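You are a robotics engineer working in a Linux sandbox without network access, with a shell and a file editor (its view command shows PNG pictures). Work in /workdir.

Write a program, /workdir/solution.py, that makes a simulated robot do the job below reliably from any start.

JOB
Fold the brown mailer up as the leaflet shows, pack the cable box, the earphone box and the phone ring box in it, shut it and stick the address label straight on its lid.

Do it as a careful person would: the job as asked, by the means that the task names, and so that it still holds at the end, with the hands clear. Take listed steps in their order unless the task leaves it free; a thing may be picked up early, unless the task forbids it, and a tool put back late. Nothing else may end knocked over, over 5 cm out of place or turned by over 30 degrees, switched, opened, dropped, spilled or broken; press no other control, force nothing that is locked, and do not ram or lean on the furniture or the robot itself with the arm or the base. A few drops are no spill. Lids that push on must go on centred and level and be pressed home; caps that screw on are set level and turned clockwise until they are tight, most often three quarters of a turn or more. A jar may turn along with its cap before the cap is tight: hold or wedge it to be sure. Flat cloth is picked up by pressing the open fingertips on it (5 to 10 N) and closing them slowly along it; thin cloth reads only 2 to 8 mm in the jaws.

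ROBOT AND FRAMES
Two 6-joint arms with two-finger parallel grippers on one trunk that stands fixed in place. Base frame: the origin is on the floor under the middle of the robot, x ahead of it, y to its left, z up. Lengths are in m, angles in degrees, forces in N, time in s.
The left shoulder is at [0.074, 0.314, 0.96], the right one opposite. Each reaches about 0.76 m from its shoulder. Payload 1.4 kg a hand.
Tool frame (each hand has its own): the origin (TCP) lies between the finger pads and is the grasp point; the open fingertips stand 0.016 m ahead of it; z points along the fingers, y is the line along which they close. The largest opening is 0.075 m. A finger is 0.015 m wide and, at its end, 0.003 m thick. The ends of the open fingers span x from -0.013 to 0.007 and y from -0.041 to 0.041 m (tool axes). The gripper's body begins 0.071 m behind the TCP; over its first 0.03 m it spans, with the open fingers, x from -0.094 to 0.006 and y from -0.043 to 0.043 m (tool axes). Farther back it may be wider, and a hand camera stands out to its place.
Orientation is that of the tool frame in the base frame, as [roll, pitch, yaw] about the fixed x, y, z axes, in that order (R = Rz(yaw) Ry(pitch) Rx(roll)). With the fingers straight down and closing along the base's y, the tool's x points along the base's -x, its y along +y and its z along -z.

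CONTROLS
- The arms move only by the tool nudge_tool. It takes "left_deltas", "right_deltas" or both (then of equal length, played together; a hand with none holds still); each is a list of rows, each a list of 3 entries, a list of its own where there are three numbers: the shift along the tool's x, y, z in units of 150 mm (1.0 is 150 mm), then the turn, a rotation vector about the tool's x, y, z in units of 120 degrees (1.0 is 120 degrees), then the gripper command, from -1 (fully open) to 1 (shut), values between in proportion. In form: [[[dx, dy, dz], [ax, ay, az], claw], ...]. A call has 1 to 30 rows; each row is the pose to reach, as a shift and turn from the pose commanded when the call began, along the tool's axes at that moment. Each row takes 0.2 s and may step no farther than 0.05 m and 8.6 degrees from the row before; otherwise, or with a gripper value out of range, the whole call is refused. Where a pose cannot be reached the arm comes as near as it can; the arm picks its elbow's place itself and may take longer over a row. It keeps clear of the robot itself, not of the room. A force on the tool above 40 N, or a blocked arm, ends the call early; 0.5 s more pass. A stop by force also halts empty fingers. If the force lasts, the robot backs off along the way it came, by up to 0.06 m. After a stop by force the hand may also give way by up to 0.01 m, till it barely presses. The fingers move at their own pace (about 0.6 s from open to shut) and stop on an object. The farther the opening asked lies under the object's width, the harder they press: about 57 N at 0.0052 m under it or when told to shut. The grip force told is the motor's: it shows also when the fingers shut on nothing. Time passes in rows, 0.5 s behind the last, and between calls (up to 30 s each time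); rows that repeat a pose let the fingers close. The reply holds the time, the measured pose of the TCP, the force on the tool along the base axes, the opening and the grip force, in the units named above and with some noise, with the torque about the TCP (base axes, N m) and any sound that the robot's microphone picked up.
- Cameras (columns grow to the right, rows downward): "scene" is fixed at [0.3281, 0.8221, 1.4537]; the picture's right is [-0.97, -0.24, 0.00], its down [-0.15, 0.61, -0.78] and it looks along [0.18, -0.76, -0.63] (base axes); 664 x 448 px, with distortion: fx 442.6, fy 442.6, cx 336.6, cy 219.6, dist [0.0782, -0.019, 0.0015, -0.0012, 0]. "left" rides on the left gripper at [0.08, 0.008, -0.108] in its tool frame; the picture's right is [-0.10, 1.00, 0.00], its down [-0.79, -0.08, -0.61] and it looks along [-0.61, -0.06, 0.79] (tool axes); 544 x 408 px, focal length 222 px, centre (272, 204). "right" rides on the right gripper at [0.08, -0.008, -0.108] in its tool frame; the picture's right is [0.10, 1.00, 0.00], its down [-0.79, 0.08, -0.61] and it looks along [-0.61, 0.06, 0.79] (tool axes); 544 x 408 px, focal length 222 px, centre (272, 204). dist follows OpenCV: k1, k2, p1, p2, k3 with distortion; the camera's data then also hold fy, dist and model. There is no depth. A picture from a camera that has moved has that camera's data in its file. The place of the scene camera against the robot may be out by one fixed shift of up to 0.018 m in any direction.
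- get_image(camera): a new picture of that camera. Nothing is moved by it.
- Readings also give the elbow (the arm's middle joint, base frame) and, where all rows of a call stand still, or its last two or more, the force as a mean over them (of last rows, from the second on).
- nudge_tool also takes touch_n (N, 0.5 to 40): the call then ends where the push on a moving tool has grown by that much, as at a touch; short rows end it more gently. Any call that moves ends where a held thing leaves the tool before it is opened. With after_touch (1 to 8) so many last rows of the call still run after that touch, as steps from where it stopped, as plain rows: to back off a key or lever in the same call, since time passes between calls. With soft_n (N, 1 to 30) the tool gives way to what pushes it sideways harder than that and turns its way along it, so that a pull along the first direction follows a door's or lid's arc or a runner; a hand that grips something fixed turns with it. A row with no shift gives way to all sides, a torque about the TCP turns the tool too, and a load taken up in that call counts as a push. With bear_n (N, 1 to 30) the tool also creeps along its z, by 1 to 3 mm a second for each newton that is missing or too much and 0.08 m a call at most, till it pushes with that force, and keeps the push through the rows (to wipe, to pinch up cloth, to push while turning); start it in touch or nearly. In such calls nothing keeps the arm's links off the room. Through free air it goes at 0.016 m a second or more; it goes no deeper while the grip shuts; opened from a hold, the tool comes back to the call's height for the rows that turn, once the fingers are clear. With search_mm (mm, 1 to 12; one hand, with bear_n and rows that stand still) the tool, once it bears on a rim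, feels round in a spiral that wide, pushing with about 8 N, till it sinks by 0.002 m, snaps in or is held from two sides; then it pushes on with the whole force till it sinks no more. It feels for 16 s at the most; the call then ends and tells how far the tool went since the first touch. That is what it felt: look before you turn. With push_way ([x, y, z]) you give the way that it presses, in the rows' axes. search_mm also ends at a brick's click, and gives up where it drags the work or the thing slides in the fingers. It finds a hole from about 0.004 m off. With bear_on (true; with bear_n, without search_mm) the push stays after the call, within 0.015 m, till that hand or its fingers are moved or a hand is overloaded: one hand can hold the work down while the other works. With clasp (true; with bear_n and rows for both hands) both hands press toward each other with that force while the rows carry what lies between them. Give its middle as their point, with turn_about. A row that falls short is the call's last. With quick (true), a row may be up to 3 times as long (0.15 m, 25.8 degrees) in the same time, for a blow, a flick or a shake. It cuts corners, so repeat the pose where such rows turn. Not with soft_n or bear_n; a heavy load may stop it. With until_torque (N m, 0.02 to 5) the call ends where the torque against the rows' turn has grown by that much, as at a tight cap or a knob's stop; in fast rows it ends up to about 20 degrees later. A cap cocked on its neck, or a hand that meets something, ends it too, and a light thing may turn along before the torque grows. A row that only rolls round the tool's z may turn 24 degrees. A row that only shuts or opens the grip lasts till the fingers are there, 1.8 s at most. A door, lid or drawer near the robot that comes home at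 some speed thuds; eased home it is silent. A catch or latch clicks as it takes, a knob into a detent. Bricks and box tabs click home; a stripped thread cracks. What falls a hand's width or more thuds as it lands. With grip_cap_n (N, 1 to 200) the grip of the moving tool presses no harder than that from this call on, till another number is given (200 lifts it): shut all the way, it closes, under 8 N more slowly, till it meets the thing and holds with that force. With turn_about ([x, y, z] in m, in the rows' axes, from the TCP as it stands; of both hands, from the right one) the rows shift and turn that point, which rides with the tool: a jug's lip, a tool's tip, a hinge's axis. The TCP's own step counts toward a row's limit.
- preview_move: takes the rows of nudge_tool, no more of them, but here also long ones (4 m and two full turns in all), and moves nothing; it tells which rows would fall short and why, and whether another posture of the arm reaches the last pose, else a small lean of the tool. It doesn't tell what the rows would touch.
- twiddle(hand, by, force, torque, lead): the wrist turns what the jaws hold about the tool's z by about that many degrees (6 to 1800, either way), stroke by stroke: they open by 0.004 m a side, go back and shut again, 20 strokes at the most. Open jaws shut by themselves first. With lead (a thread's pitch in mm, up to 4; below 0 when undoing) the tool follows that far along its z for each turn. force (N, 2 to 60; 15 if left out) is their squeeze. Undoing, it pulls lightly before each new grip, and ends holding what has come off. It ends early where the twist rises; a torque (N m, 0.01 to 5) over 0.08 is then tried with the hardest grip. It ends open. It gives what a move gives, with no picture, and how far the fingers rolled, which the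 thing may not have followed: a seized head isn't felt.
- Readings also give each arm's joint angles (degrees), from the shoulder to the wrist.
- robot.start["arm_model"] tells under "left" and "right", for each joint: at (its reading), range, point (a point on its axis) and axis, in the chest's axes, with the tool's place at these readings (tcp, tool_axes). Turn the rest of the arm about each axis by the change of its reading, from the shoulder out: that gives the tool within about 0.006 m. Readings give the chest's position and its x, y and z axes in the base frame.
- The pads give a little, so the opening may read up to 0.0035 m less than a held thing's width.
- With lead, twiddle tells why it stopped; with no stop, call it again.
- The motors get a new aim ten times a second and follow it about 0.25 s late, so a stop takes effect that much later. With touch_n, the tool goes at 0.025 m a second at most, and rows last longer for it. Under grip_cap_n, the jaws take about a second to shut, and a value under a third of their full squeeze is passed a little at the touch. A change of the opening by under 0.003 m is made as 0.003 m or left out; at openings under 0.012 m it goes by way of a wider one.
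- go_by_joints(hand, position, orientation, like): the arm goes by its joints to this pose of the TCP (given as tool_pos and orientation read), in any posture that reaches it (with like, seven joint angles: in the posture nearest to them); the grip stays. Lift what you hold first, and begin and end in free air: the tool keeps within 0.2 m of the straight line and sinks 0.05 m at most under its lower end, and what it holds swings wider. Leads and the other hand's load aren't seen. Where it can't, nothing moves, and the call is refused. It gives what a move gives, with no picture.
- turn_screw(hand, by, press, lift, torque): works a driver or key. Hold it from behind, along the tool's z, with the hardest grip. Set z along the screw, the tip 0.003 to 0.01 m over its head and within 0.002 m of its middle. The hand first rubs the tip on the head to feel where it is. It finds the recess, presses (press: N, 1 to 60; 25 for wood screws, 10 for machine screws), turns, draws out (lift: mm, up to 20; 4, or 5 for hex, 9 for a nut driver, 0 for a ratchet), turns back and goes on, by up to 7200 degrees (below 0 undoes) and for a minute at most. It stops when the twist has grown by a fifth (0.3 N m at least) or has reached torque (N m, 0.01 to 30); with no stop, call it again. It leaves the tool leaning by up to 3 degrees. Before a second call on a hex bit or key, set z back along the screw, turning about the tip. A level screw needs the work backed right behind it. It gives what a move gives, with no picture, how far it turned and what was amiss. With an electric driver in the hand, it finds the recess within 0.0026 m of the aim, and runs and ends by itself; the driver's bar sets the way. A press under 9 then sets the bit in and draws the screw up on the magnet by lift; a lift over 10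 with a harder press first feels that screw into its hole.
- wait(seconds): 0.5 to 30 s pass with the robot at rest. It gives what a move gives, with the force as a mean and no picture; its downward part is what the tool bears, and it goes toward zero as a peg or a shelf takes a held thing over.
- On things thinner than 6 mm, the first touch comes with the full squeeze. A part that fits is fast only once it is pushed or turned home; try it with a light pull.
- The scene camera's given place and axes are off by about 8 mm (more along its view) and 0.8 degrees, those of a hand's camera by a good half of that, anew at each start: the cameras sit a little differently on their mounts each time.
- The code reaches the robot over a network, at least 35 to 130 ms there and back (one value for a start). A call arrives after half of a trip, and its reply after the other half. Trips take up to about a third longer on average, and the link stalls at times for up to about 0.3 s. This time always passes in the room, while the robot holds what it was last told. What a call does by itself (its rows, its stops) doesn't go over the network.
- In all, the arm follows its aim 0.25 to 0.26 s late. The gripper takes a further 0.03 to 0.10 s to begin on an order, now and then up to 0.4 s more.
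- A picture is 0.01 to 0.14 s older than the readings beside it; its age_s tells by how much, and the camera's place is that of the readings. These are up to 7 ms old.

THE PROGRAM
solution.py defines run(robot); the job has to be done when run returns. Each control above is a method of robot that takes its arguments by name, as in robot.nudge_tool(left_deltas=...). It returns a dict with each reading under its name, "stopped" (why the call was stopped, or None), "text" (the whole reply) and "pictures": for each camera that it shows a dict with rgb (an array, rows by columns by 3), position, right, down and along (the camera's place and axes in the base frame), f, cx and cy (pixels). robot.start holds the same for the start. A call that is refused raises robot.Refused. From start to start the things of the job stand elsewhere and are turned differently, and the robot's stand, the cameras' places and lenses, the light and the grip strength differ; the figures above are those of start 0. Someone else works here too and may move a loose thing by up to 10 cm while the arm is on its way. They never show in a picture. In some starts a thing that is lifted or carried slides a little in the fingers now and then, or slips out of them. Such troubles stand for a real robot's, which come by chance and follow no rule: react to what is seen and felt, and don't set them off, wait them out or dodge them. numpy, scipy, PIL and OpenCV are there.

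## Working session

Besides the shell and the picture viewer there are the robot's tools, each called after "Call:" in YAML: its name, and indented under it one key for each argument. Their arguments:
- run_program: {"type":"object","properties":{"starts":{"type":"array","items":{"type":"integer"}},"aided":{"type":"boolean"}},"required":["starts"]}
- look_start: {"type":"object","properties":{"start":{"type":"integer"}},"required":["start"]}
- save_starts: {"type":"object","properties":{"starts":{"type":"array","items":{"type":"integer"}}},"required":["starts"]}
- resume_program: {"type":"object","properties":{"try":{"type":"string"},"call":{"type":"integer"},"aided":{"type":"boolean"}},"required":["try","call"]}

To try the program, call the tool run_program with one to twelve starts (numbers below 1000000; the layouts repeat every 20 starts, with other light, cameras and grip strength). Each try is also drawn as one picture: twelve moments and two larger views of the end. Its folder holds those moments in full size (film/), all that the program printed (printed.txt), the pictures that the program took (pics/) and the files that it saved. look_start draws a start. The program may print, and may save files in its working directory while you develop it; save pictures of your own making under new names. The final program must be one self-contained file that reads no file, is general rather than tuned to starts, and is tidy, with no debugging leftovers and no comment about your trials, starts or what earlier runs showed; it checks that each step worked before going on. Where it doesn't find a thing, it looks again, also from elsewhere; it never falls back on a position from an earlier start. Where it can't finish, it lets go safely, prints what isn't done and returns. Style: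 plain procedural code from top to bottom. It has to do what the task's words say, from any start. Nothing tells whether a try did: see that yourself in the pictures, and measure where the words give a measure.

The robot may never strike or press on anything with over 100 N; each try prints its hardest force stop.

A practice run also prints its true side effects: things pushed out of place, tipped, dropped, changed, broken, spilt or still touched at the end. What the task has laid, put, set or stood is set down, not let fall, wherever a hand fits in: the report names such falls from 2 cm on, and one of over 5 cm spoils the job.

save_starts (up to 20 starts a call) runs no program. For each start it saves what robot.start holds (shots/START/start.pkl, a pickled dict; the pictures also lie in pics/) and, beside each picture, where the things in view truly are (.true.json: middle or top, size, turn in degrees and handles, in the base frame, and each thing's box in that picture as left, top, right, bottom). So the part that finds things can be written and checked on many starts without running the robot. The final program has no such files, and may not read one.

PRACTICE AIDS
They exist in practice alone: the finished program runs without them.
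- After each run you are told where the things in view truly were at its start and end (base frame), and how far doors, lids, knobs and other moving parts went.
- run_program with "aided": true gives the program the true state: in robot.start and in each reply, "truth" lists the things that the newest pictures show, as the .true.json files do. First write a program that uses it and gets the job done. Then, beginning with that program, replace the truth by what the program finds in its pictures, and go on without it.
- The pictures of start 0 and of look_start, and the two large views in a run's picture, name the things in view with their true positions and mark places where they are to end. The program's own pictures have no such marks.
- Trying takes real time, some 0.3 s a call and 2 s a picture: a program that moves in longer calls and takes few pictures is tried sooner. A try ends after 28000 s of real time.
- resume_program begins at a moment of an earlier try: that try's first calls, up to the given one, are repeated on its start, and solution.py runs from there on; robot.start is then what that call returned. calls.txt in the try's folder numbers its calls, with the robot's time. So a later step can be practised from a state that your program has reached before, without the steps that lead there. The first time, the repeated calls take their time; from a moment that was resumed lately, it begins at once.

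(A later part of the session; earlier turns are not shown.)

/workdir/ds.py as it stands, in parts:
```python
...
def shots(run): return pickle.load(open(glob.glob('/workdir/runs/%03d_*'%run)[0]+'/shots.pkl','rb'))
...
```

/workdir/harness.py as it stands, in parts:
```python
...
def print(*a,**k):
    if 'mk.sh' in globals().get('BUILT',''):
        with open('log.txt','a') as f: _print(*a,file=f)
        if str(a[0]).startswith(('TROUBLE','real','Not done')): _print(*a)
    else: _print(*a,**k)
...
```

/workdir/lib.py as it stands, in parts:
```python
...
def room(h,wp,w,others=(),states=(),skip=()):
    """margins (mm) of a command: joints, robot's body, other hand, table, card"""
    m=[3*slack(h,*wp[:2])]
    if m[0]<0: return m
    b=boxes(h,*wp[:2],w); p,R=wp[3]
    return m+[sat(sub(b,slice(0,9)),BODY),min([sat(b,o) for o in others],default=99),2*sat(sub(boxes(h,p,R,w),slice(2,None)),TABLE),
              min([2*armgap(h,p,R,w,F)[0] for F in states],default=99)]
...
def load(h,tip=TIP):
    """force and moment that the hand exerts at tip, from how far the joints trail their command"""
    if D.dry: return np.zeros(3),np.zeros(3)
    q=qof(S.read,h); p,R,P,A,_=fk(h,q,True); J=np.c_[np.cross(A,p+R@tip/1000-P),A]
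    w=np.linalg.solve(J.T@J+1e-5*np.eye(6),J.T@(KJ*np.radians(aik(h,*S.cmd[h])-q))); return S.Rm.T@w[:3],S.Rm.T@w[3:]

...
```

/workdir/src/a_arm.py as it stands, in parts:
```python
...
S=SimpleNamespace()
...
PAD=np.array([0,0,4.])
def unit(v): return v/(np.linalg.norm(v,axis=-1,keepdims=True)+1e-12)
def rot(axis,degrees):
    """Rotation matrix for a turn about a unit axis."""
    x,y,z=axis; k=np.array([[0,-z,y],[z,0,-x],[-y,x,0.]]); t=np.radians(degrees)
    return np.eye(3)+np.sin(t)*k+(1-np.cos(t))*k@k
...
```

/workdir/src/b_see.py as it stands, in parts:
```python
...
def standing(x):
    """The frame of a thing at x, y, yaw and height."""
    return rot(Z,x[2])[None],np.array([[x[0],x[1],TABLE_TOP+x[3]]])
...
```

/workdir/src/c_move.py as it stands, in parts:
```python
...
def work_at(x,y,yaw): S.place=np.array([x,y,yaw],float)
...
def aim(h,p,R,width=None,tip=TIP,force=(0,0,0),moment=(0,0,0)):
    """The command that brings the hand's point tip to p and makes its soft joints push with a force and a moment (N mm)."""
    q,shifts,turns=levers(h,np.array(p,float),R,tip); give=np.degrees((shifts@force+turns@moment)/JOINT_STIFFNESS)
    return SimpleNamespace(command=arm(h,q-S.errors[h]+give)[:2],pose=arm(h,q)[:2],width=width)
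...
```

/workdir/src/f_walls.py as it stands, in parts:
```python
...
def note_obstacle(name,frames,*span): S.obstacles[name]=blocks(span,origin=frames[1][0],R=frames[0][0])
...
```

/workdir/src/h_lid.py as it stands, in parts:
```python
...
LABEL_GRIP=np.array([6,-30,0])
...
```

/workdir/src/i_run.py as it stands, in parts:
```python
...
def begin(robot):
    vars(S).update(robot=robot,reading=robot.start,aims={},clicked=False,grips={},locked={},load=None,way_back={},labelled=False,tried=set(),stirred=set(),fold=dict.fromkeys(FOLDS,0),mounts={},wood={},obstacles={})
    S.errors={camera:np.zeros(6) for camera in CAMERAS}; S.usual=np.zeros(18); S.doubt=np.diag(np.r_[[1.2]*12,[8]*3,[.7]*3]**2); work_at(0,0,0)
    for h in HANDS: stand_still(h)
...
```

```bash
cd /workdir; for s in 20 21 22 23 26 28 30 32 35 38; do echo "== $s"; grep -E "push_flap|lift_flap|fold_back|press_back" runs/093_start$s/trace.txt | awk '{print $2,$3,$4,$5,$6,$7,$8,$9,$10,$11}' | sed -E 's/.*F\[ *(-?[0-9]+) +(-?[0-9]+) +(-?[0-9]+)\].*/\3/' | tr '\n' ' ' | cut -c1-400; echo; done; cat reh.py | head -80
```

```text
== 20
25 27 27 26 27 28 28 27 27 0 0 17 20 20 19 21 21 21 21 20 21 22 21 21 21 21 21 23 

== 21
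26 28 28 27 29 28 29 28 28 0 0 21 21 23 22 20 20 19 18 20 23 23 22 22 23 22 22 26 

== 22
25 27 27 26 27 27 30 28 28 1 0 20 20 21 21 20 20 21 20 21 21 21 21 21 21 21 22 22 

== 23
26 29 29 27 30 29 30 28 28 0 0 19 23 21 21 24 24 24 23 23 21 22 20 22 22 22 22 24 

== 26
25 25 25 26 26 27 27 26 24 0 -1 19 18 20 21 18 19 20 20 20 20 22 21 21 20 21 21 22 

== 28
22 25 26 24 23 26 26 25 24 0 -1 17 19 18 18 19 20 19 20 19 

== 30
26 28 28 28 28 28 28 28 28 0 0 18 21 19 19 21 22 21 21 22 21 22 23 22 22 22 22 24 

== 32
24 26 25 25 26 25 26 26 26 0 -1 20 19 20 18 19 19 19 18 20 20 21 20 21 20 21 21 23 

== 35
27 27 28 27 27 28 28 28 27 0 0 21 22 20 20 21 22 20 19 22 22 21 21 21 21 21 21 23 

== 38
28 30 30 30 30 29 31 30 29 30 -1 0 22 21 23 21 22 24 22 22 22 25 25 24 25 24 24 24 26 

import sys,glob,pickle,time,traceback
def dbg(*a): pass
_p=print
def print(*a,**k):
    if k: _p(*a,**k)
for _f in sorted(glob.glob('/workdir/src/[a-z]_*.py')): exec(compile(open(_f).read(),_f,'exec'))
np.set_printoptions(precision=0,suppress=True,linewidth=200)
SKIP=[]; O=pickle.load(open('/workdir/obst.pkl','rb')); M={}; G=SimpleNamespace(step="",k=0,things=None,verbose=False,item=None)
def low(key,v):
    f=sys._getframe(2)
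    while f.f_code.co_name in('go','park','settle','move'): f=f.f_back
    if v<M.get(key,(99,))[0] and (key[:4],f.f_code.co_name,f.f_lineno) not in SKIP and (key[:4],f.f_code.co_name) not in(*[('card',n) for n in('take_wall','rock','hold_lid','push_flap','stick_label')],('card','press_back'),('card','roll_side'),('card','pinch_side'),('card','seat_tabs'),('card','press_side'),('card','fold_back')): M[key]=(v,f.f_code.co_name,f.f_lineno)
def move(paths,step=30,**options):
    rows={h:rows_along(S.aims[h],aims,step) for h,aims in paths.items()}; n=max(map(len,rows.values())); origin,frame=work_frame()
    athome=G.home(); card=sheet(S.fold)@frame.T+origin if athome or G.step not in('pack','stick_label') else G.card; athome|=G.step in('pack','stick_label'); G.rows+=n+3
    for i in range(n):
        at={h:rows[h][min(i,len(rows[h])-1)] if h in rows else S.aims[h] for h in HANDS}; sl={h:min(slack(h,*at[h].command),slack(h,*at[h].pose)) for h in HANDS}
        for h in rows: low('slack '+h[0],slack(h,*at[h].command))
        if min(sl.values())<-50: continue
        C={h:arm_blocks(h,*at[h].command,at[h].width) for h in HANDS}; low('hands',gap(C['left'],C['right']))
        for h in rows:
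            T=arm_blocks(h,*at[h].pose,at[h].width); low('trunk '+h[0],gap(some(C[h],slice(9)),TRUNK)); low('table '+h[0],gap(some(T,slice(2,None)),TABLE))
            for name,shape in G.things.items():
                if not((name=='tray' and G.step=='pack') or (name=='feeder' and G.step=='stick_label')): low(name+' '+h[0],gap(T,shape))
            if athome and step>=25 and i<n-1 and h not in S.grips: low('card '+h[0],point_gap(card,some(T,slice(1,None))))
    S.aims|={h:rows[h][-1] for h in rows}
def true_pose(h): return S.aims[h].pose
def look(expected={},*others,lost=False):
    S.fold=S.fold|expected; origin,frame=work_frame(); S.clicked=True; G.place=S.place; G.card=sheet(S.fold)@frame.T+origin
    for name,shape in G.things.items(): low('mailer-'+name,point_gap(sheet(S.fold)@frame.T+origin,shape))
    for h in S.grips: note_grip(h,S.grips[h][0])
def rest(t): G.rows+=5*t
def require(*a): pass
def opening(h): return 8 if G.step!='pack' else 99
def pictures(*a): return []
def adopt(r): pass
_w=work_at
def work_at(*a):
    _w(*a)
    if G.things and sys._getframe(1).f_code.co_name=='drag':
        for name,shape in G.things.items(): low('mailer-'+name,point_gap(sheet(S.fold)@work_frame()[1].T+work_frame()[0],shape))
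def judge_thing(*a): pass
def truth(name): return SimpleNamespace(x=O[G.k].get({'label':'address label'}.get(name,name),O[G.k]['tray']*[1,1,1,0]+[0,0,0,4]).copy(),good=True)
def locate(name,h,finder): G.item=name; park(h); return truth(name)
def find_block(*a): return truth(G.item)
def held_block(h,v,k,s,m,a): return m,a
def fit_thing(v,m,s,f,x,*a): return SimpleNamespace(x=x,good=True,found=1,missed=0)
def is_packed(name): return True
def read_pose0(*a): pass
LIMIT=dict(slack=4,hands=8,trunk=10,table=4,feeder=8,tray=6,leaflet=8,card=3,mailer=4)
def rehearse(k,first=0,last=99,show=True):
    G.k=k; G.rows=0; begin(SimpleNamespace(start=pickle.load(open('/workdir/shots/%d/start.pkl'%k,'rb')))); G.things={}; G.home=lambda:abs(S.place-G.place).max()<1; G.place=np.zeros(3); G.step=''
    work_at(*O[k]['brown mailer'][:3]); park(*HANDS,width=75); survey(); G.things=S.obstacles; out=[]
    for i,(step,*a) in enumerate(STEPS):
        if i<2 or i>last: continue
        M.clear(); G.step=step.__name__
        try:
            step(*a)
            if 'w' in sys.argv: keep=dict(S.aims),dict(S.grips),dict(S.fold); withdraw(); S.aims,S.grips,S.fold=keep
        except Trouble as e: out.append('%s TROUBLE %s %s'%(step.__name__,e,[f.name for f in traceback.extract_tb(e.__traceback__)][1:3])); break
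        bad=['%s %.0f@%s:%d'%(key,*v) for key,v in M.items() if v[0]<LIMIT[key.replace('-',' ').split()[0]]]
        if i>=first and(bad or G.verbose): out.append('%s%s %s: %s'%(step.__name__,''.join(x[:2] for x in a),S.place.round().astype(int),', '.join(bad)))
    if show: print(k,'t=%.0f'%(G.rows/5),'\n   '.join(out),flush=True)
if __name__=='__main__':
    G.verbose='v' in sys.argv
    a,b=map(int,sys.argv[1].split('-'))
    for k in sys.argv[2:]:
        if k not in 'vw': rehearse(int(k),a,b)
```

```bash
cd /workdir; cat > m1.py <<'E'
import sys,pickle,numpy as np,glob
from types import SimpleNamespace
np.set_printoptions(precision=0,suppress=True,linewidth=220)
for d in sorted(glob.glob('runs/093_*'))+sorted(glob.glob('runs/092_*')):
    try: sh=pickle.load(open(d+'/shots.pkl','rb'))
    except Exception as e: print(d,e); continue
    out=[]; base=None; last=None
    for s in sh:
        t=s['tag']; 
        for k in('lift_flap','push_flap','fold_back','rock','take_wall<fold_front','fold_front','press_walls','press_back','steady'):
            if k in t and k!=last:
                p=s['S']['place']
                if base is None: base=p; out.append(str(p))
                else: out.append('%s%s'%(k[:2]+k[-2:],p-base))
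                last=k; break
        if last=='steady': break
    print(d[5:],*out[:10])
E
python3 m1.py; ls runs/093_start25
```

```text
runs/093_start20 [Errno 2] No such file or directory: 'runs/093_start20/shots.pkl'
runs/093_start21 [Errno 2] No such file or directory: 'runs/093_start21/shots.pkl'
runs/093_start22 [Errno 2] No such file or directory: 'runs/093_start22/shots.pkl'
runs/093_start23 [Errno 2] No such file or directory: 'runs/093_start23/shots.pkl'
runs/093_start25 [Errno 2] No such file or directory: 'runs/093_start25/shots.pkl'
runs/093_start26 [Errno 2] No such file or directory: 'runs/093_start26/shots.pkl'
runs/093_start27 [Errno 2] No such file or directory: 'runs/093_start27/shots.pkl'
runs/093_start28 [Errno 2] No such file or directory: 'runs/093_start28/shots.pkl'
runs/093_start30 [Errno 2] No such file or directory: 'runs/093_start30/shots.pkl'
runs/093_start32 [Errno 2] No such file or directory: 'runs/093_start32/shots.pkl'
runs/093_start35 [Errno 2] No such file or directory: 'runs/093_start35/shots.pkl'
runs/093_start38 [Errno 2] No such file or directory: 'runs/093_start38/shots.pkl'
runs/092_start1 [Errno 2] No such file or directory: 'runs/092_start1/shots.pkl'
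runs/092_start10 [Errno 2] No such file or directory: 'runs/092_start10/shots.pkl'
runs/092_start12 [Errno 2] No such file or directory: 'runs/092_start12/shots.pkl'
runs/092_start14 [Errno 2] No such file or directory: 'runs/092_start14/shots.pkl'
runs/092_start15 [Errno 2] No such file or directory: 'runs/092_start15/shots.pkl'
runs/092_start18 [Errno 2] No such file or directory: 'runs/092_start18/shots.pkl'
runs/092_start2 [Errno 2] No such file or directory: 'runs/092_start2/shots.pkl'
runs/092_start4 [Errno 2] No such file or directory: 'runs/092_start4/shots.pkl'
runs/092_start6 [Errno 2] No such file or directory: 'runs/092_start6/shots.pkl'
runs/092_start9 [Errno 2] No such file or directory: 'runs/092_start9/shots.pkl'
calls.txt
film.png
log.txt
printed.txt
solution.py
trace.txt
```

```bash
cd /workdir; ls -la runs/*/shots.pkl 2>/dev/null | wc -l; ls -la runs/*/shots.pkl | tail -5; ls st | wc -l; df -h /workdir | tail -1; for s in 20 21 22 23 26 30 32 35 38; do echo "-- $s"; sed -n '/== 2 /,/== 8 /p' runs/093_start$s/log.txt | grep -v "^==" | grep -v peek | sed -E 's/ +/ /g; s/ e \[.*//; s/[0-9]+\/[0-9]+ //; s/^ ?[0-9]+ //' | tr '\n' ';' | cut -c1-600; echo; done
```

```text
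84
-rw-r--r-- 1 agent agent 34674025 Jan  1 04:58 runs/086_start14/shots.pkl
-rw-r--r-- 1 agent agent  3140471 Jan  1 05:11 runs/087_start10/shots.pkl
-rw-r--r-- 1 agent agent  8946815 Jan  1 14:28 runs/094_start32/shots.pkl
-rw-r--r-- 1 agent agent 21040077 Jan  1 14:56 runs/095_start32/shots.pkl
-rw-r--r-- 1 agent agent 14325368 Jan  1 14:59 runs/096_start32/shots.pkl
722
/dev/vda        252G  2.7G   79G   4% /
-- 20
drag [351 37 -94];drag [344 38 -91];lift_flap [344 38 -91];push_flap [346 40 -90];fold_back [346 40 -90];rock [351 40 -90];take_wall [351 40 -90];fold_front [403 -77 -99];press_walls [403 -77 -99];press_back [401 -77 -99];

-- 21
drag [337 12 -87];drag [330 10 -89];lift_flap [330 11 -89];push_flap [332 12 -88];fold_back [332 12 -88];rock [336 12 -88];take_wall [336 12 -88];fold_front [394 -90 -99];press_walls [394 -90 -99];press_back [ 391 -90 -100];

-- 22
drag [319 9 -98];drag [315 -1 -93];lift_flap [315 -2 -92];push_flap [317 -1 -91];fold_back [317 -1 -91];rock [321 0 -91];take_wall [321 0 -91];fold_front [398 -55 -98];press_walls [398 -55 -98];press_back [394 -55 -99];

-- 23
drag [343 -27 -89];drag [334 -16 -89];lift_flap [334 -16 -89];push_flap [337 -14 -87];fold_back [337 -14 -87];rock [341 -14 -87];take_wall [341 -14 -87];fold_front [399 -95 -99];press_walls [399 -96 -99];press_back [396 -95 -99];

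-- 26
drag [ 296 48 -104];lift_flap [ 296 49 -104];push_flap [ 298 49 -102];fold_back [ 298 49 -102];rock [ 302 48 -102];take_wall [ 302 48 -102];fold_front [ 391 14 -101];press_walls [ 392 14 -101];press_back [ 389 14 -101];

-- 30
drag [343 4 -91];drag [336 6 -90];lift_flap [336 6 -90];push_flap [338 8 -88];fold_back [338 8 -88];rock [342 8 -88];take_wall [342 8 -88];fold_front [398 -82 -99];press_walls [398 -83 -99];press_back [395 -83 -99];

-- 32
drag [313 -22 -88];drag [307 -17 -90];lift_flap [307 -17 -89];push_flap [309 -16 -88];fold_back [309 -16 -88];rock [313 -16 -88];take_wall [313 -16 -88];fold_front [ 397 -112 -99];press_walls [ 397 -112 -99];press_back [ 394 -112 -100];

-- 35
drag [ 295 -87 -109];lift_flap [ 295 -87 -108];push_flap [ 298 -87 -107];fold_back [ 298 -87 -107];rock [ 302 -88 -107];take_wall [ 302 -88 -107];fold_front [ 403 -112 -98];press_walls [ 405 -113 -98];press_back [ 403 -112 -99];

-- 38
drag [276 -19 -86];drag [276 -19 -86];drag [277 -11 -86];lift_flap [277 -11 -86];lift_flap [277 -11 -86];push_flap [279 -9 -84];fold_back [279 -9 -84];rock [283 -9 -84];take_wall [283 -9 -84];fold_front [391 -62 -96];press_walls [391 -63 -96];press_back [389 -63 -97];
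```

```bash
cd /workdir; cat k4.py; cat dv.py; python3 -c "
import pickle,numpy as np
np.set_printoptions(precision=0,suppress=True)
O=pickle.load(open('obst.pkl','rb'))
for k in O: print(k,{a[:6]:b[:3] for a,b in O[k].items()}) if isinstance(O,dict) else 0
" | cut -c1-220 | sed 's/array//g'; for s in 20 21 22 23 26 30 35 38; do echo "-- $s"; sed -n '/== 22 /,$p' runs/093_start$s/log.txt | grep -v peek | sed -E 's/ +/ /g' | cut -c1-90 | tr '\n' ';' | cut -c1-700; echo; done
```

```text
from dv import *
O=pickle.load(open('obst.pkl','rb')); load(shots(93,38)[92]); h='right'; E=S.errors[h].copy()
def grip(heading,tilt):
    z=rot(Z,heading)@rot(Y,tilt)@X; x=unit(np.cross(Z,z)); return np.array([x,np.cross(z,x),z]).T
def m(p,R,w):
    try: r=room(h,aim(h,p,R,w,PAD),w)[:2]
    except Trouble: return '  -  '
    return '%3d/%-3d'%(min(r[0],99),min(r[-1],99))
print(sorted(tuple(O[k]['address label'][:2].round().astype(int)) for k in range(20)))
for name,place,z,err in(('38',(344,-383,-93),77,E),('near',(350,-265,-90),77,0*E),('far',(515,-430,-90),77,0*E),('box',(405,40,-97),69,0*E),('box2',(380,80,-113),69,0*E),('box3',(400,50,-85),69,0*E)):
    work_at(*place); S.errors[h]=err; print(name)
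    for heading in(70,85,100,115,130):
        back=-rot(Z,heading)@X; p=LABEL_GRIP+z*Z+(34*back if z==77 else [15,2,0])
        print('  ',heading,*[m(p,grip(heading,t),50 if z==77 else 14) for t in(14,18,22,26,30,34,38)])
import sys,glob,pickle,json,time,os
for _f in sorted(glob.glob('/workdir/src/[a-z]_*.py'))+['/workdir/harness.py']: exec(compile(open(_f).read(),_f,'exec'))
def shots(run,start): return pickle.load(open('/workdir/runs/%03d_start%d/shots.pkl'%(run,start),'rb'))
def load(s):
    vars(S).update(pickle.loads(pickle.dumps(s['S']))); S.reading=s['read']; D.truth=s['truth']; D.n=s['n']; D.tag=s['tag']
    return [make_view(c,p,s['read']) for c,p in s['pics'].items()]
def bgr(p): return (255*(p['rgb'][...,::-1]/255.)**.7).astype(np.uint8).copy()
def overlay(views,scale=1,masks=None):
    clues,found,d=S.clues; i=0; out=[]
    for v,c in zip(views,clues):
        im=cv2.resize(bgr(v.picture) if masks is None else cv2.cvtColor(((masks(v)+1)*100).astype(np.uint8),8),None,fx=2,fy=2)
        for k in range(len(c.seen)):
            p=(c.centre[k]+d[i]*c.normal[k]+.5)*2-.5; e=c.normal[k][::-1]*[1,-1]*4
            cv2.line(im,tuple(((p-e)*16).astype(int)),tuple(((p+e)*16).astype(int)),((0,255,0) if c.outline[k] else (255,255,0)) if found[i] else ((0,0,255) if c.outline[k] else (255,0,255)),1,cv2.LINE_AA,4); i+=1
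        if v.camera=='scene' and len(c.seen): im=cv2.resize(cv2.getRectSubPix(im,(544,408),tuple(2*c.centre.mean(0))),None,fx=2,fy=2)
        out.append(cv2.resize(im,(int(544*scale),int(408*scale)),interpolation=cv2.INTER_AREA))
    return out
def save(I,n=3):
    while len(I)%n and len(I)>n: I.append(I[0]*0)
    cv2.imwrite('/workdir/v/a.png',np.vstack([np.hstack(I[i:i+n]) for i in range(0,len(I),n)]))
def replay(s):
    """repeat a saved look"""
    global pictures
    views=load(s); old=pictures; pictures=lambda *c:views
    try: look(s['args'].get('expected',{}),*s['args'].get('others',()))
    except Trouble as e: print(e)
    pictures=old
    return views
0 {'tray': ([525., 389.,  55.]), 'leafle': ([734.,  15., -98.]), 'brown ': ([ 441.,    9., -123.]), 'cable ': ([463., 318., 149.]), 'earpho': ([507., 383., 141.]), 'phone ': ([550., 448., 15
1 {'tray': ([418., 402.,  65.]), 'leafle': ([687.,  38., -93.]), 'brown ': ([418.,  43., -58.]), 'cable ': ([438., 452., -22.]), 'earpho': ([406., 381., -30.]), 'phone ': ([373., 310., -19.]
2 {'tray': ([425., 357.,  49.]), 'leafle': ([670., -36., -89.]), 'brown ': ([ 359.,   29., -118.]), 'cable ': ([357., 289., 142.]), 'earpho': ([408., 349., 134.]), 'phone ': ([459., 408., 14
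3 {'tray': ([473., 291., 154.]), 'leafle': ([ 724., -108.,  -97.]), 'brown ': ([ 430.,  -72., -104.]), 'cable ': ([ 527.,  238., -113.]), 'earpho': ([ 457.,  272., -121.]), 'phone ': ([ 387.
4 {'tray': ([327., 313.,  66.]), 'leafle': ([577., -77., -97.]), 'brown ': ([274., -79., -81.]), 'cable ': ([290., 231., 160.]), 'earpho': ([321., 303., 152.]), 'phone ': ([352., 375., 163.]
5 {'tray': ([443., 372.,  45.]), 'leafle': ([654., -44., -88.]), 'brown ': ([ 360.,  -32., -121.]), 'cable ': ([485., 416., -43.]), 'earpho': ([429., 361., -51.]), 'phone ': ([373., 307., -4
6 {'tray': ([357., 396.,  95.]), 'leafle': ([568.,  41., -99.]), 'brown ': ([ 303.,   51., -109.]), 'cable ': ([338., 469.,   7.]), 'earpho': ([343., 391.,  -1.]), 'phone ': ([349., 313.,  1
7 {'tray': ([452., 385., 128.]), 'leafle': ([650.,  25., -94.]), 'brown ': ([306.,  12., -93.]), 'cable ': ([ 475.,  304., -140.]), 'earpho': ([ 428.,  366., -148.]), 'phone ': ([ 381.,  428
8 {'tray': ([470., 471.,  57.]), 'leafle': ([637.,  96., -90.]), 'brown ': ([290.,  91., -91.]), 'cable ': ([415., 383., 149.]), 'earpho': ([458., 447., 141.]), 'phone ': ([502., 512., 152.]
9 {'tray': ([413., 276.,  91.]), 'leafle': ([ 633., -118.,  -85.]), 'brown ': ([324., -79., -93.]), 'cable ': ([ 395.,  192., -175.]), 'earpho': ([392., 270., 177.]), 'phone ': ([ 390.,  348
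10 {'tray': ([596., 314., 128.]), 'leafle': ([ 755., -101.,  -84.]), 'brown ': ([420., -37., -96.]), 'cable ': ([519., 364.,  41.]), 'earpho': ([568., 303.,  33.]), 'phone ': ([616., 242.,  
11 {'tray': ([444., 436., 152.]), 'leafle': ([691.,  83., -99.]), 'brown ': ([ 341.,   75., -102.]), 'cable ': ([ 500.,  383., -115.]), 'earpho': ([ 431.,  420., -123.]), 'phone ': ([ 362., 
12 {'tray': ([424., 333.,  59.]), 'leafle': ([ 634., -100.,  -92.]), 'brown ': ([382., -59., -68.]), 'cable ': ([459., 383., -29.]), 'earpho': ([417., 317., -37.]), 'phone ': ([375., 251., -
13 {'tray': ([417., 338., 143.]), 'leafle': ([606., -85., -85.]), 'brown ': ([ 286.,  -81., -104.]), 'cable ': ([338., 367.,  55.]), 'earpho': ([400., 320.,  47.]), 'phone ': ([462., 272.,  
14 {'tray': ([401., 325.,  15.]), 'leafle': ([564.,  -4., -86.]), 'brown ': ([242., -47., -73.]), 'cable ': ([473., 324., -73.]), 'earpho': ([397., 305., -81.]), 'phone ': ([321., 286., -70.
15 {'tray': ([320., 235., 167.]), 'leafle': ([ 578., -127.,  -92.]), 'brown ': ([ 249.,  -83., -104.]), 'cable ': ([235., 235.,  80.]), 'earpho': ([311., 217.,  72.]), 'phone ': ([386., 199.
16 {'tray': ([506., 328., 167.]), 'leafle': ([664., -13., -85.]), 'brown ': ([361., -14., -67.]), 'cable ': ([418., 333.,  79.]), 'earpho': ([494., 314.,  71.]), 'phone ': ([570., 296.,  82.
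17 {'tray': ([466., 395.,  34.]), 'leafle': ([682., -18., -95.]), 'brown ': ([ 415.,   28., -111.]), 'cable ': ([388., 335., 126.]), 'earpho': ([453., 378., 118.]), 'phone ': ([519., 421., 1
18 {'tray': ([418., 335.,  95.]), 'leafle': ([599., -74., -83.]), 'brown ': ([229., -68., -92.]), 'cable ': ([383., 415.,   9.]), 'earpho': ([391., 338.,   1.]), 'phone ': ([399., 260.,  12.
19 {'tray': ([434., 426.,  62.]), 'leafle': ([646.,  37., -96.]), 'brown ': ([311.,  54., -80.]), 'cable ': ([373., 350., 155.]), 'earpho': ([410., 419., 147.]), 'phone ': ([446., 488., 158.
-- 20
== 22 shut_lid call 756 t 749; 90 tuck_lid 96/1 [417 44 -98] e [-7 3 0] lid=67(-0) flap=104(-3) rw=103(+1) ; 91 shut_lid 100/1 [414 46 -98] e [-8 4 1] lt=85(-2) li=94(+1) lw=103(-0) ; 93 shut_lid 123/0 [414 47 -98] e [-8 2 0] lid=92(+0) flap=88(+2) ;== 23 stick_label call 817 t 806; 94 label 42/2 [ 500 -316 -90 74] e [-11 -1 0] tilt 0 ; 95 label 23/3 [ 506 -315 -90 74] e [-5 0 0] tilt 0 ; 97 held 4/0 [-1.4 -0.1 0.7]; tilt 24; label off [-0. -0. 1. 0.] 79 0;== 24 end call 902 t 875;real 2129 s, began 13:02:52;

-- 21
== 22 shut_lid call 745 t 747; 87 tuck_lid 104/1 [405 33 -95] e [ 7 -2 -1] lid=67(+0) flap=105(-1) rw=103(+1) ; 88 shut_lid 85/0 [399 43 -95] e [ 6 -3 -1] lw=103(-0) ; 90 shut_lid 100/0 [394 47 -98] e [ 6 -4 0] lid=92(-0) flap=88(+2) ;== 23 stick_label call 806 t 805; 91 label 88/4 [ 457 -360 -88 74] e [ 3 -5 0] tilt 0 ; 92 label 69/4 [ 457 -361 -88 74] e [ 3 -6 0] tilt 0 ; 94 held 0/0 [0. 0. 0.]; tilt 26; label off [-2. -3. -2. -0.] 73 0;== 24 end call 891 t 874;real 2118 s, began 13:04:15;

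-- 22
== 22 shut_lid call 766 t 737; 88 tuck_lid 52/0 [410 33 -99] e [ 1 -3 -1] lid=72(+1) flap=103(-3) rw=103(+0) ; 89 shut_lid 149/1 [ 389 66 -107] e [ 1 -3 0] lid=65(+1) lw=103(+1) ; 91 shut_lid 157/1 [ 380 80 -113] e [ 1 -4 0] lid=92(-1) flap=88(+3) ;== 23 stick_label call 827 t 795; 92 label 42/2 [ 448 -371 -90 75] e [-13 -6 0] tilt 0 ; 93 label 22/3 [ 453 -373 -90 75] e [-8 -8 0] tilt 0 ; 94 lay_label 99/15 [ 380 80 -113] e [ 1 -3 0] ; 95 held 27/0 [2.3 3.2 3.2]; tilt 24;stick_label, try 1: right hand would fall short: row 3 (row 3: joint 6 at its end (1 is at; snag ['stick_label:996', 'lay_label:986', 'settle:461', 'go:456'];The left hand did not get clear: left hand would fall short: row 5

-- 23
== 22 shut_lid call 750 t 790; 85 tuck_lid 68/2 [407 31 -95] e [ 3 -2 -1] lid=66(-0) flap=105(+2) rw=103(+0) ; 86 shut_lid 117/0 [405 33 -95] e [ 2 -2 -1] flap=105(-6) lw=103(+0) ; 88 shut_lid 144/1 [404 34 -95] e [ 2 -2 -1] lid=92(+2) flap=88(+2) ;== 23 stick_label call 811 t 851; 89 label 55/3 [ 507 -441 -90 74] e [ -5 -10 -1] tilt 0 ; 90 label 39/0 [ 509 -441 -90 75] e [ -3 -10 -1] tilt 0 ; 92 held 11/0 [ 1. -0.8 1. ]; tilt 24; label off [ 1. -4. -3. 1.] 82 1;== 24 end call 896 t 926;real 2373 s, began 13:02:51;

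-- 26
== 22 shut_lid call 722 t 713; 84 tuck_lid 68/1 [414 46 -95] e [-5 11 1] lid=66(-0) flap=105(-1) rw=103(+1) ; 85 shut_lid 102/0 [410 51 -95] e [-4 9 1] lw=103(-0) ; 87 shut_lid 134/0 [410 54 -96] e [-6 9 2] lid=92(-0) flap=88(+2) ;== 23 stick_label call 783 t 769; 88 label 44/3 [ 355 -312 -89 76] e [-6 3 1] tilt 0 ; 89 label 22/4 [ 360 -313 -89 77] e [-1 2 1] tilt 0 ; 91 held 4/2 [-1.2 1. -1.9]; tilt 22; label off [ 5. -2. 1. 0.] 97 3;== 24 end call 866 t 835;real 2113 s, began 13:04:14;

-- 30
== 22 shut_lid call 859 t 849; 99 tuck_lid 89/2 [405 30 -97] e [5 0 0] lid=67(-1) flap=105(-2) rw=103(+0) ; 100 shut_lid 100/0 [402 33 -96] e [ 3 1 -1] flap=104(-7) lt=86(-2) li=94(+1) lw=103(-0) ; 102 shut_lid 110/1 [401 34 -97] e [3 1 0] lid=92(-3) flap=88(-1) ;== 23 stick_label call 920 t 906; 103 label 96/4 [ 513 -417 -90 75] e [ 2 -2 0] tilt 0 ; 104 label 79/3 [ 513 -417 -90 76] e [ 2 -2 0] tilt 0 ; 106 held 43/0 [ 2.4 -1.6 -0.3]; tilt 26; label off [ 0. 0. -1. 0.] 124 0;== 24 end call 1007 t 976;real 2447 s, began 13:03:35;

-- 35

-- 38
== 22 shut_lid call 748 t 719; 87 tuck_lid 84/0 [399 48 -93] e [ 8 -17 -4] lid=67(+1) flap=105(-2) rw=103(-0) ; 88 shut_lid 122/1 [398 49 -93] e [ 7 -17 -4] lw=103(-2) ; 90 shut_lid 134/0 [398 50 -94] e [ 7 -18 -3] lid=92(+2) flap=88(+3) ;== 23 stick_label call 809 t 776; 91 label 104/1 [ 344 -383 -93 75] e [-17 -18 -3] tilt 0 ; 92 label 78/4 [ 344 -383 -93 75] e [-17 -18 -3] tilt 0 ; edged right hand would fall short: row 1 (row 1: the arm would meet the robot's body; sho; edged right hand would fall short: row 1 (row 1: the arm would meet the robot's body; sho; edged right hand would fall short: row 1 (row 1: the arm would meet the robot's body; sho; edged right hand would fall short: row 
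```

```bash
cd /workdir; cat > k5.py <<'E'
from dv import *
O=pickle.load(open('obst.pkl','rb')); begin(SimpleNamespace(start=pickle.load(open('/workdir/shots/0/start.pkl','rb')))); h='right'
def grip(heading,tilt,roll):
    z=rot(Z,heading)@rot(Y,tilt)@X; x=unit(np.cross(Z,z)); return np.array([x,np.cross(z,x),z]).T@rot(Z,roll)
print(sorted(tuple(int(v) for v in O[k]['address label'][:2].round()) for k in range(20)))
for name,place in(('38',(355,-370,-90)),('near',(350,-265,-90)),('26',(361,-315,-90))):
    work_at(*place); S.obstacles={}; note_obstacle('feeder',standing([*place,74]),-62,62,-40,105,-75,3); print(name)
    for heading in(130,):
      for roll in(0,10,20,30):
        back=-rot(Z,heading)@X; out=[]
        for t in(22,26,30,34,38,42,46):
            R=grip(heading,t,roll); r=[room(h,aim(h,LABEL_GRIP+77*Z+d*back,R,50,PAD),50) for d in(34,0)]
            out.append('%3d/%-3d'%(min(r[0][0],r[1][0],99),min(r[0][1],99)))
        print('  ',heading,roll,*out, 'cam z',(R@[80,0,0])[2].round())
E
python3 k5.py; grep -E "take_label|settle" runs/093_start38/trace.txt | tail -12 | cut -c1-150; grep -E "take_label|settle" runs/093_start26/trace.txt | tail -22 | head -12 | cut -c1-150; sed -n '/== 23 /,$p' runs/093_start38/log.txt | cut -c1-250 | head -12
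```

```text
[(361, -465), (361, -415), (361, -415), (361, -365), (361, -365), (361, -315), (406, -354), (408, -407), (411, -415), (411, -415), (411, -315), (411, -265), (454, -407), (454, -355), (461, -365), (461, -365), (461, -265), (511, -415), (511, -315), (512, -431)]
38
   130 0  60/-19  72/-12  84/-5   96/0    99/6    99/11   99/16  cam z 0.0
   130 10  60/-3   72/3    84/9    96/15   99/18   99/18   99/18  cam z 10.0
   130 20  60/9    72/13   84/18   96/18   99/18   99/18   99/18  cam z 19.0
   130 30  60/6    72/7    84/15   96/20   99/20   99/21   99/27  cam z 28.0
near
   130 0  33/-24  36/-22  40/-20  44/-17  49/-14  53/-10  57/-6  cam z 0.0
   130 10  34/-21  36/-19  39/-15  43/-12  48/-8   52/-3   56/1   cam z 10.0
   130 20  33/-16  35/-13  38/-9   41/-4   45/0    50/5    53/11  cam z 19.0
   130 30  32/-10  33/-5   36/0    39/4    42/10   46/16   50/22  cam z 28.0
26
   130 0  60/-16  72/-11  77/-9   80/-6   83/-3   86/0    90/4   cam z 0.0
   130 10  60/-10  72/-8   77/-4   79/-1   82/2    85/7    88/12  cam z 10.0
   130 20  60/-5   72/-2   76/1    78/6    80/11   82/16   86/22  cam z 19.0
   130 30  60/-1   72/1    74/5    75/14   77/21   80/27   83/33  cam z 28.0
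815 take_label:967 l [-584   49  120] F[0 0 0] w29.6 r [ 32 -59 137] F[1 0 1] w50.4
819 take_label:973 l [-584   46  120] F[ 0  0 -1] w29.6 r [ 23 -52  83] F[-1  0  0] w50.4
839 take_label:967 l [-703 -113  234] F[-1  0  0] w43.7 r [ 33 -62 137] F[-1  0  1] w50.4
843 take_label:973 l [-706 -114  233] F[0 0 0] w43.7 r [ 23 -52  83] F[-1  1  1] w50.4
861 take_label:967 l [-703 -114  234] F[1 0 0] w43.7 r [ 33 -60 139] F[0 1 0] w50.4
865 take_label:973 l [-705 -115  233] F[0 0 1] w43.7 r [ 23 -52  83] F[ 0  1 -1] w50.4
789 take_label:967 l [-536   74  123] F[ 0 -1  0] w29.5 r [ 33 -59 137] F[-1  0  0] w49.6
793 take_label:973 l [-538   64  121] F[ 1  0 -1] w29.5 r [ 25 -50  81] F[0 1 0] w49.6
795 take_label:973 l [-538   64  121] F[ 0  0 -1] w29.5 r [ 23 -47  72] F[ 0 -1  1] w49.6
797 take_label:973 l [-538   64  121] F[0 0 0] w29.5 r [ 22 -48  71] F[-1 -1  0] w49.6
799 take_label:974 l [-538   64  121] F[ 0  0 -1] w29.5 r [ -2 -24  71] F[ 1  1 -1] w49.6
801 take_label:974 l [-538   64  121] F[1 0 0] w29.5 r [ -2 -21  79] F[ 1 -1  3] w0.3
803 take_label:975 l [-538   64  121] F[-1  0  0] w29.5 r [ -1 -22  85] F[-1 -1 -2] w0.3
805 take_label:975 l [-538   64  121] F[-1  0 -1] w29.5 r [ -1 -53 149] F[ 0  1 -1] w0.3
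== 23 stick_label call 809 t 776
  91 label 104/1 [ 344 -383  -93   75] e [-17 -18  -3] tilt 0 
  92 label 78/4 [ 344 -383  -93   75] e [-17 -18  -3] tilt 0 
   edged right hand would fall short: row 1 (row 1: the arm would meet the robot's body; short by 0.01 m and 0.0 degree
   edged right hand would fall short: row 1 (row 1: the arm would meet the robot's body; short by 0.013 m and 0.0 degre
   edged right hand would fall short: row 1 (row 1: the arm would meet the robot's body; short by 0.016 m and 0.0 degre
   edged right hand would fall short: row 1 (row 1: the arm would meet the robot's body; short by 0.021 m and 0.0 degre
stick_label, try 1: right hand would fall short: row 1 (row 1: the arm would meet the robot's body; short by 0.021 m and 0.0 degrees; no clear posture reaches the last pose from here; it does with the tool turned by [-10.0, 11.0, -1.0] degrees about 
   snag ['stick_label:994', 'take_label:973', 'settle:461', 'go:456']
   peek 93 snag [398  50 -94] z751 tilt 0
   sync [-0.  1.  2.] [ 1. -2.  1.]
  95 label 83/2 [ 344 -382  -93   75] e [-17 -17  -3] tilt 0 
```

```bash
cd /workdir; for s in 20 21 22 23 26 30; do echo -n "$s: "; grep -E "take_label|lay_label|back_away|park" runs/093_start$s/trace.txt | tail -34 | sed -E 's/.* w//' | tr '\n' ' '; echo; done;  sed -n '/== 23 /,$p' runs/093_start22/log.txt | cut -c1-200 | head -20; grep -h "" runs/093_start2[0-3]/trace.txt | grep -E "fold_ear|lift_side" | sed -E 's/.* w//' | sort | uniq -c | sort -k1nr | head -5
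```

```text
20: 0.0 0.0 2.3 40.6 0.0 0.0 0.0 0.0 0.0 0.0 0.0 49.5 49.5 49.5 49.5 49.5 2.3 0.4 0.4 0.4 0.4 0.4 0.4 0.4 0.4 0.4 0.4 0.4 14.4 14.4 14.4 14.4 14.4 14.4 
21: 75.0 75.0 0.0 0.0 2.4 40.5 0.0 0.0 0.0 0.0 0.0 50.4 50.4 50.4 50.4 50.4 50.4 0.3 0.3 0.3 0.3 0.3 0.3 0.3 0.3 0.3 0.3 0.3 14.4 14.4 14.4 14.4 14.4 14.4 
22: 75.0 75.0 75.0 0.0 0.0 2.5 40.4 0.0 0.0 0.0 0.0 0.0 49.8 49.8 49.8 49.8 49.8 1.6 0.3 0.3 0.3 0.3 0.1 0.1 50.3 64.3 64.3 64.3 
23: 74.9 74.9 0.0 0.0 2.3 40.6 0.0 0.0 0.0 0.0 0.0 49.5 49.5 49.5 49.5 49.5 0.4 0.4 0.4 0.4 0.4 0.4 0.4 0.4 0.4 0.4 0.4 0.4 14.4 14.4 14.4 14.4 14.4 14.4 
26: 75.0 75.0 75.0 0.0 0.0 2.5 39.4 0.0 0.0 0.0 0.0 0.0 49.6 49.6 49.6 49.6 49.6 0.3 0.3 0.3 0.3 0.3 0.3 0.3 0.3 0.3 0.3 0.3 14.3 14.3 14.3 14.3 14.3 14.3 
30: 2.4 40.4 0.0 0.0 0.0 0.0 0.0 74.0 74.0 74.0 49.6 49.6 49.6 49.6 49.6 49.6 0.4 0.4 0.4 0.4 0.4 0.4 0.4 0.4 0.4 0.4 0.4 0.4 14.4 14.4 14.4 14.4 14.4 14.4 
== 23 stick_label call 827 t 795
  92 label 42/2 [ 448 -371  -90   75] e [-13  -6   0] tilt 0 
  93 label 22/3 [ 453 -373  -90   75] e [-8 -8  0] tilt 0 
  94 lay_label 99/15 [ 380   80 -113] e [ 1 -3  0] 
  95 held  27/0 [2.3 3.2 3.2]
   tilt 24
stick_label, try 1: right hand would fall short: row 3 (row 3: joint 6 at its end (1 is at the shoulder); short by 0.009 m and 3.0 degrees; no clear posture reaches the last pose from here; it does wi
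   snag ['stick_label:996', 'lay_label:986', 'settle:461', 'go:456']
   peek 96 snag [ 380   80 -113] z751 tilt 0
The left hand did not get clear: left hand would fall short: row 5, 6, 7, 8 (row 5: joint 6 at its end (1 is at the shoulder); short by 0.007 m and 0.0 degrees; no clear posture reaches the last pose 
   sync [-1.  4.  2.] [-2. -2.  0.]
  98 label 19/3 [ 442 -286  -83   74] e [157  33  66] tilt 90 
  99 label 11/12 [ 468 -283  -91   74] e [50 38 41] tilt 90 BAD
stick_label, try 2: the label was not seen from close by.
   snag ['stick_label:994', 'take_label:970', 'require:369']
   peek 100 snag [ 380   80 -113] z751 tilt 0
   sync [-1.  3.  2.] [-1. -0.  1.]
  102 label 5/19 [ 465 -283  -95   74] e [169  66  55] tilt 88 BAD
  103 label 7/17 [ 463 -176 -102   74] e [156 212  87] tilt 90 BAD
  104 label 24/23 [ 358 -271  -47   75] e [ 27 -42 -17] tilt 61 BAD
     52 0.0
     30 2.3
     27 2.4
      3 2.5
      3 65.7
```

```bash
cd /workdir; for s in 22 21 20; do echo "-- $s"; grep -E "shut_lid|tuck_lid" runs/093_start$s/trace.txt | cut -c1-120 | sed -E 's/ +/ /g' | tail -16; done
```

```text
-- 22
788 tuck_lid:939 l [-55 4 74] F[0 6 5] w5.0 r [ 7 -36 71] F[ 2 -5 -3] w0.0
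790 tuck_lid:939 l [-56 5 72] F[-1 4 6] w5.0 r [ 7 -37 67] F[ 0 -5 -2] w0.0
792 tuck_lid:939 l [-57 2 69] F[0 6 5] w5.0 r [ 7 -38 65] F[ 0 -4 0] w0.0
794 tuck_lid:940 l [-58 6 69] F[1 0 2] w5.0 r [ 1 -67 71] F[ 0 -1 1] w0.0
796 tuck_lid:940 l [-58 6 69] F[1 0 3] w5.0 r [ 20 -62 122] F[0 0 0] w0.0
801 shut_lid:946 l [-57 7 72] F[1 0 2] w5.0 r [ 12 -27 87] F[0 1 4] w0.0
803 shut_lid:948 l [-114 -8 93] F[ 1 -1 -1] w30.0 r [ 14 -29 85] F[0 1 1] w0.0
805 shut_lid:948 l [-169 -6 119] F[ 1 -2 -1] w30.0 r [ 14 -29 85] F[0 1 3] w0.0
810 shut_lid:952 l [-142 3 118] F[ 1 -1 0] w30.0 r [ 22 -34 72] F[ 2 -1 1] w0.0
812 shut_lid:952 l [-142 3 118] F[0 0 0] w30.0 r [ 22 -34 64] F[1 0 2] w0.0
814 shut_lid:952 l [-142 3 118] F[0 0 1] w30.0 r [ 19 -33 63] F[1 0 4] w0.0
816 shut_lid:952 l [-142 3 118] F[1 0 0] w30.0 r [ 19 -33 62] F[ 4 -1 12] w0.0
818 shut_lid:952 l [-142 3 118] F[-1 -1 0] w30.0 r [ 20 -34 61] F[ 5 -2 17] w0.0
819 shut_lid:953 l [-142 3 118] F[0 0 0] w30.0 r [ 20 -34 60] F[ 4 -2 16] w0.0
821 shut_lid:953 l [-142 3 118] F[0 0 0] w30.0 r [ 48 -35 141] F[-1 -1 0] w0.0
822 shut_lid:953 l [-142 3 118] F[0 0 0] w30.0 r [ 48 -35 141] F[0 0 0] w0.0
-- 21
767 tuck_lid:939 l [-59 5 78] F[0 5 6] w5.1 r [ 8 -35 73] F[ 0 -4 0] w0.0
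769 tuck_lid:939 l [-58 4 76] F[1 5 5] w5.1 r [ 8 -36 69] F[ 0 -5 -1] w0.0
771 tuck_lid:939 l [-58 2 73] F[-1 3 5] w5.1 r [ 9 -36 66] F[ 0 -3 -1] w0.0
773 tuck_lid:940 l [-60 5 73] F[0 2 2] w5.1 r [ -1 -66 75] F[-1 0 1] w0.0
775 tuck_lid:940 l [-60 5 73] F[1 0 3] w5.1 r [ 21 -60 122] F[ 0 0 -1] w0.0
780 shut_lid:946 l [-54 6 78] F[1 1 2] w5.1 r [ 13 -22 93] F[1 0 4] w0.0
782 shut_lid:948 l [-114 -7 96] F[1 0 0] w30.0 r [ 14 -23 92] F[-1 1 3] w0.0
784 shut_lid:948 l [-171 -5 119] F[ 1 -2 -1] w30.0 r [ 14 -23 92] F[0 1 3] w0.0
789 shut_lid:952 l [-162 1 117] F[-1 0 1] w30.0 r [ 18 -35 73] F[0 1 2] w0.0
791 shut_lid:952 l [-162 1 117] F[0 0 0] w30.0 r [ 18 -36 66] F[1 1 3] w0.0
793 shut_lid:952 l [-162 1 117] F[ 0 -1 0] w30.0 r [ 17 -36 62] F[3 0 9] w0.0
795 shut_lid:952 l [-162 1 117] F[ 0 -1 -1] w30.0 r [ 17 -35 61] F[ 5 -3 14] w0.0
797 shut_lid:952 l [-162 1 117] F[0 0 0] w30.0 r [ 18 -36 60] F[ 4 -2 16] w0.0
798 shut_lid:953 l [-162 1 117] F[ 0 -1 0] w30.0 r [ 18 -36 60] F[ 4 -2 15] w0.0
800 shut_lid:953 l [-162 1 117] F[ 1 -1 -1] w30.0 r [ 49 -36 135] F[0 0 0] w0.0
801 shut_lid:953 l [-162 2 117] F[ 0 0 -1] w30.0 r [ 49 -36 136] F[ 0 1 -1] w0.0
-- 20
778 tuck_lid:939 l [-59 5 81] F[0 3 6] w4.7 r [ 4 -35 77] F[ 1 -6 -2] w0.0
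780 tuck_lid:939 l [-59 4 79] F[1 5 4] w4.7 r [ 4 -36 74] F[-2 -4 -1] w0.0
782 tuck_lid:939 l [-59 2 76] F[1 4 6] w4.7 r [ 5 -37 71] F[-1 -4 -2] w0.0
784 tuck_lid:940 l [-62 4 75] F[1 1 2] w4.7 r [ 1 -65 74] F[0 0 1] w0.0
786 tuck_lid:940 l [-62 4 75] F[2 0 4] w4.7 r [ 21 -60 122] F[-1 0 -1] w0.0
791 shut_lid:946 l [-60 5 77] F[0 1 3] w4.3 r [ 12 -23 94] F[1 0 4] w0.0
793 shut_lid:948 l [-114 -8 96] F[1 0 0] w30.4 r [ 12 -24 94] F[1 1 2] w0.0
795 shut_lid:948 l [-169 -5 122] F[ 1 -3 0] w30.4 r [ 12 -24 94] F[1 1 2] w0.0
800 shut_lid:952 l [-168 0 121] F[-1 -1 0] w30.4 r [ 16 -34 75] F[1 1 1] w0.0
802 shut_lid:952 l [-168 0 121] F[ 0 -1 -1] w30.4 r [ 16 -35 68] F[0 1 4] w0.0
804 shut_lid:952 l [-168 0 121] F[ 1 0 -1] w30.4 r [ 17 -35 61] F[3 0 6] w0.0
806 shut_lid:952 l [-168 0 121] F[0 0 0] w30.4 r [ 17 -35 60] F[ 4 -2 11] w0.0
808 shut_lid:952 l [-168 0 121] F[0 0 0] w30.4 r [ 17 -35 59] F[ 3 -2 14] w0.0
809 shut_lid:953 l [-168 1 121] F[0 0 1] w30.4 r [ 17 -35 59] F[ 3 -1 14] w0.0
811 shut_lid:953 l [-168 1 121] F[0 0 0] w30.4 r [ 48 -35 137] F[0 1 0] w0.0
812 shut_lid:953 l [-168 1 121] F[ 0 -1 0] w30.4 r [ 48 -35 137] F[-1 0 -1] w0.0
```

```bash
cd /workdir; sed -n '143,147p' runs/093_start25/calls.txt | cut -c1-700; grep -l "passed its limit" runs/*/log.txt runs/*/printed.txt 2>/dev/null | tr '\n' ' '; grep -h -B3 "passed its limit" runs/09[0-2]*/log.txt | cut -c1-150
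```

```text
143 126.3 s preview_move
144 129.3 s nudge_tool
145 130.6 s wait
146 130.7 s get_image
147 130.8 s preview_move
runs/086_start10/log.txt runs/086_start14/log.txt runs/093_start25/log.txt runs/093_start27/log.txt runs/012_start10/printed.txt runs/014_start10/printed.txt runs/040_start10/printed.txt runs/062_start10/printed.txt runs/086_start10/printed.txt runs/086_start14/printed.txt 
```

```bash
cd /workdir; grep -h -B4 -A2 "passed its limit" runs/086_start1[04]/log.txt runs/062_start10/printed.txt runs/040_start10/printed.txt | cut -c1-170; sed -n '113,116p' runs/093_start27/calls.txt; grep -n "^14[45] " runs/093_start25/trace.txt; for s in 20 21 22 23 26; do grep -E "push_flap:683" runs/093_start$s/trace.txt | tail -2|cut -c1-110; done
```

```text
== 3 lift_flap call 81 t 69
  13 lift_flap<dev_run 129/2 [336  -1 -91] e [ 3 -1  0] 
  14 lift_flap<dev_run 166/4 [336  -1 -90] e [ 4 -2 -1] back=8(+1) 
== 4 push_flap call 117 t 108
   stop stopped in row 3 (left hand): the force on the tool passed its limit a
TROUBLE 4 a move was stopped: stopped in row 3 (left hand): the force on the tool passed its limit at 40 N (the readings are from after the stop); the commanded pose is n
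real 238 s, began 04:54:45
--
== 3 lift_flap call 85 t 53
  14 lift_flap<dev_run 124/0 [275 -30 -89] e [-5  5  2] 
  15 lift_flap<dev_run 163/1 [275 -29 -89] e [-4  4  2] back=9(+0) 
== 4 push_flap call 119 t 88
   stop stopped in row 2 (left hand): the force on the tool passed its limit a
TROUBLE 4 a move was stopped: stopped in row 2 (left hand): the force on the tool passed its limit at 40 N (the readings are from after the stop); the commanded pose is n
real 207 s, began 04:54:47
--
resumed /workdir/st/10_454.60.pkl 454.6
== before sidelift right call 247
TROUBLE stopped: stopped in row 15 (right hand): the force on the tool passed its limit at 40 N (the readings are from after the stop); the commanded pose is now the meas
--
resumed /workdir/st/10_49.90.pkl 49.9
== before tuckpush call 31
  best pin ((-65, 0, 55), 90, 35, 0) [159.  87. 116.  62.  20.]
TROUBLE stopped: stopped in row 3 (left hand): the force on the tool passed its limit at 40 N (the readings are from after the stop); the commanded pose is now the measur
113 101.0 s preview_move
114 104.0 s nudge_tool
115 105.0 s wait
116 105.1 s get_image
51:144 push_flap:683 l [-73 -22   4] F[ 0 -3 20] w55.4 r [ 47  83 170] F[2 3 0] w0.0
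52:145 push_flap:683 l [-64 -18   9] F[ 1 -1  1] w55.7 r [ 49  86 167] F[ 0  0 -1] w0.0
128 push_flap:683 l [-73 -20   3] F[ 1  0 20] w55.8 r [ 48  84 167] F[ 1  3 -1] w0.0
129 push_flap:683 l [-73 -20   2] F[ 2  0 20] w55.8 r [ 47  84 167] F[ 1  1 -1] w0.0
128 push_flap:683 l [-75 -21   4] F[ 0 -2 21] w56.1 r [ 46  83 168] F[ 2  1 -1] w0.0
129 push_flap:683 l [-75 -21   3] F[ 0 -1 23] w56.1 r [ 45  83 169] F[ 0  1 -1] w0.0
148 push_flap:683 l [-73 -22   4] F[ 1  0 20] w55.9 r [ 49  81 167] F[ 1  0 -2] w0.0
149 push_flap:683 l [-73 -22   3] F[ 1 -1 21] w55.9 r [ 49  80 168] F[ 0  2 -1] w0.0
128 push_flap:683 l [-77 -21   2] F[ 0 -1 23] w56.2 r [ 49  82 168] F[ 2  0 -1] w0.0
129 push_flap:683 l [-77 -21   2] F[ 0  0 21] w56.2 r [ 49  81 169] F[ 1  2 -2] w0.0
116 push_flap:683 l [-70 -19   4] F[ 1  0 18] w55.9 r [ 47  80 170] F[1 2 0] w0.0
117 push_flap:683 l [-70 -19   4] F[ 0  0 20] w55.9 r [ 47  80 170] F[ 0  1 -1] w0.0
```

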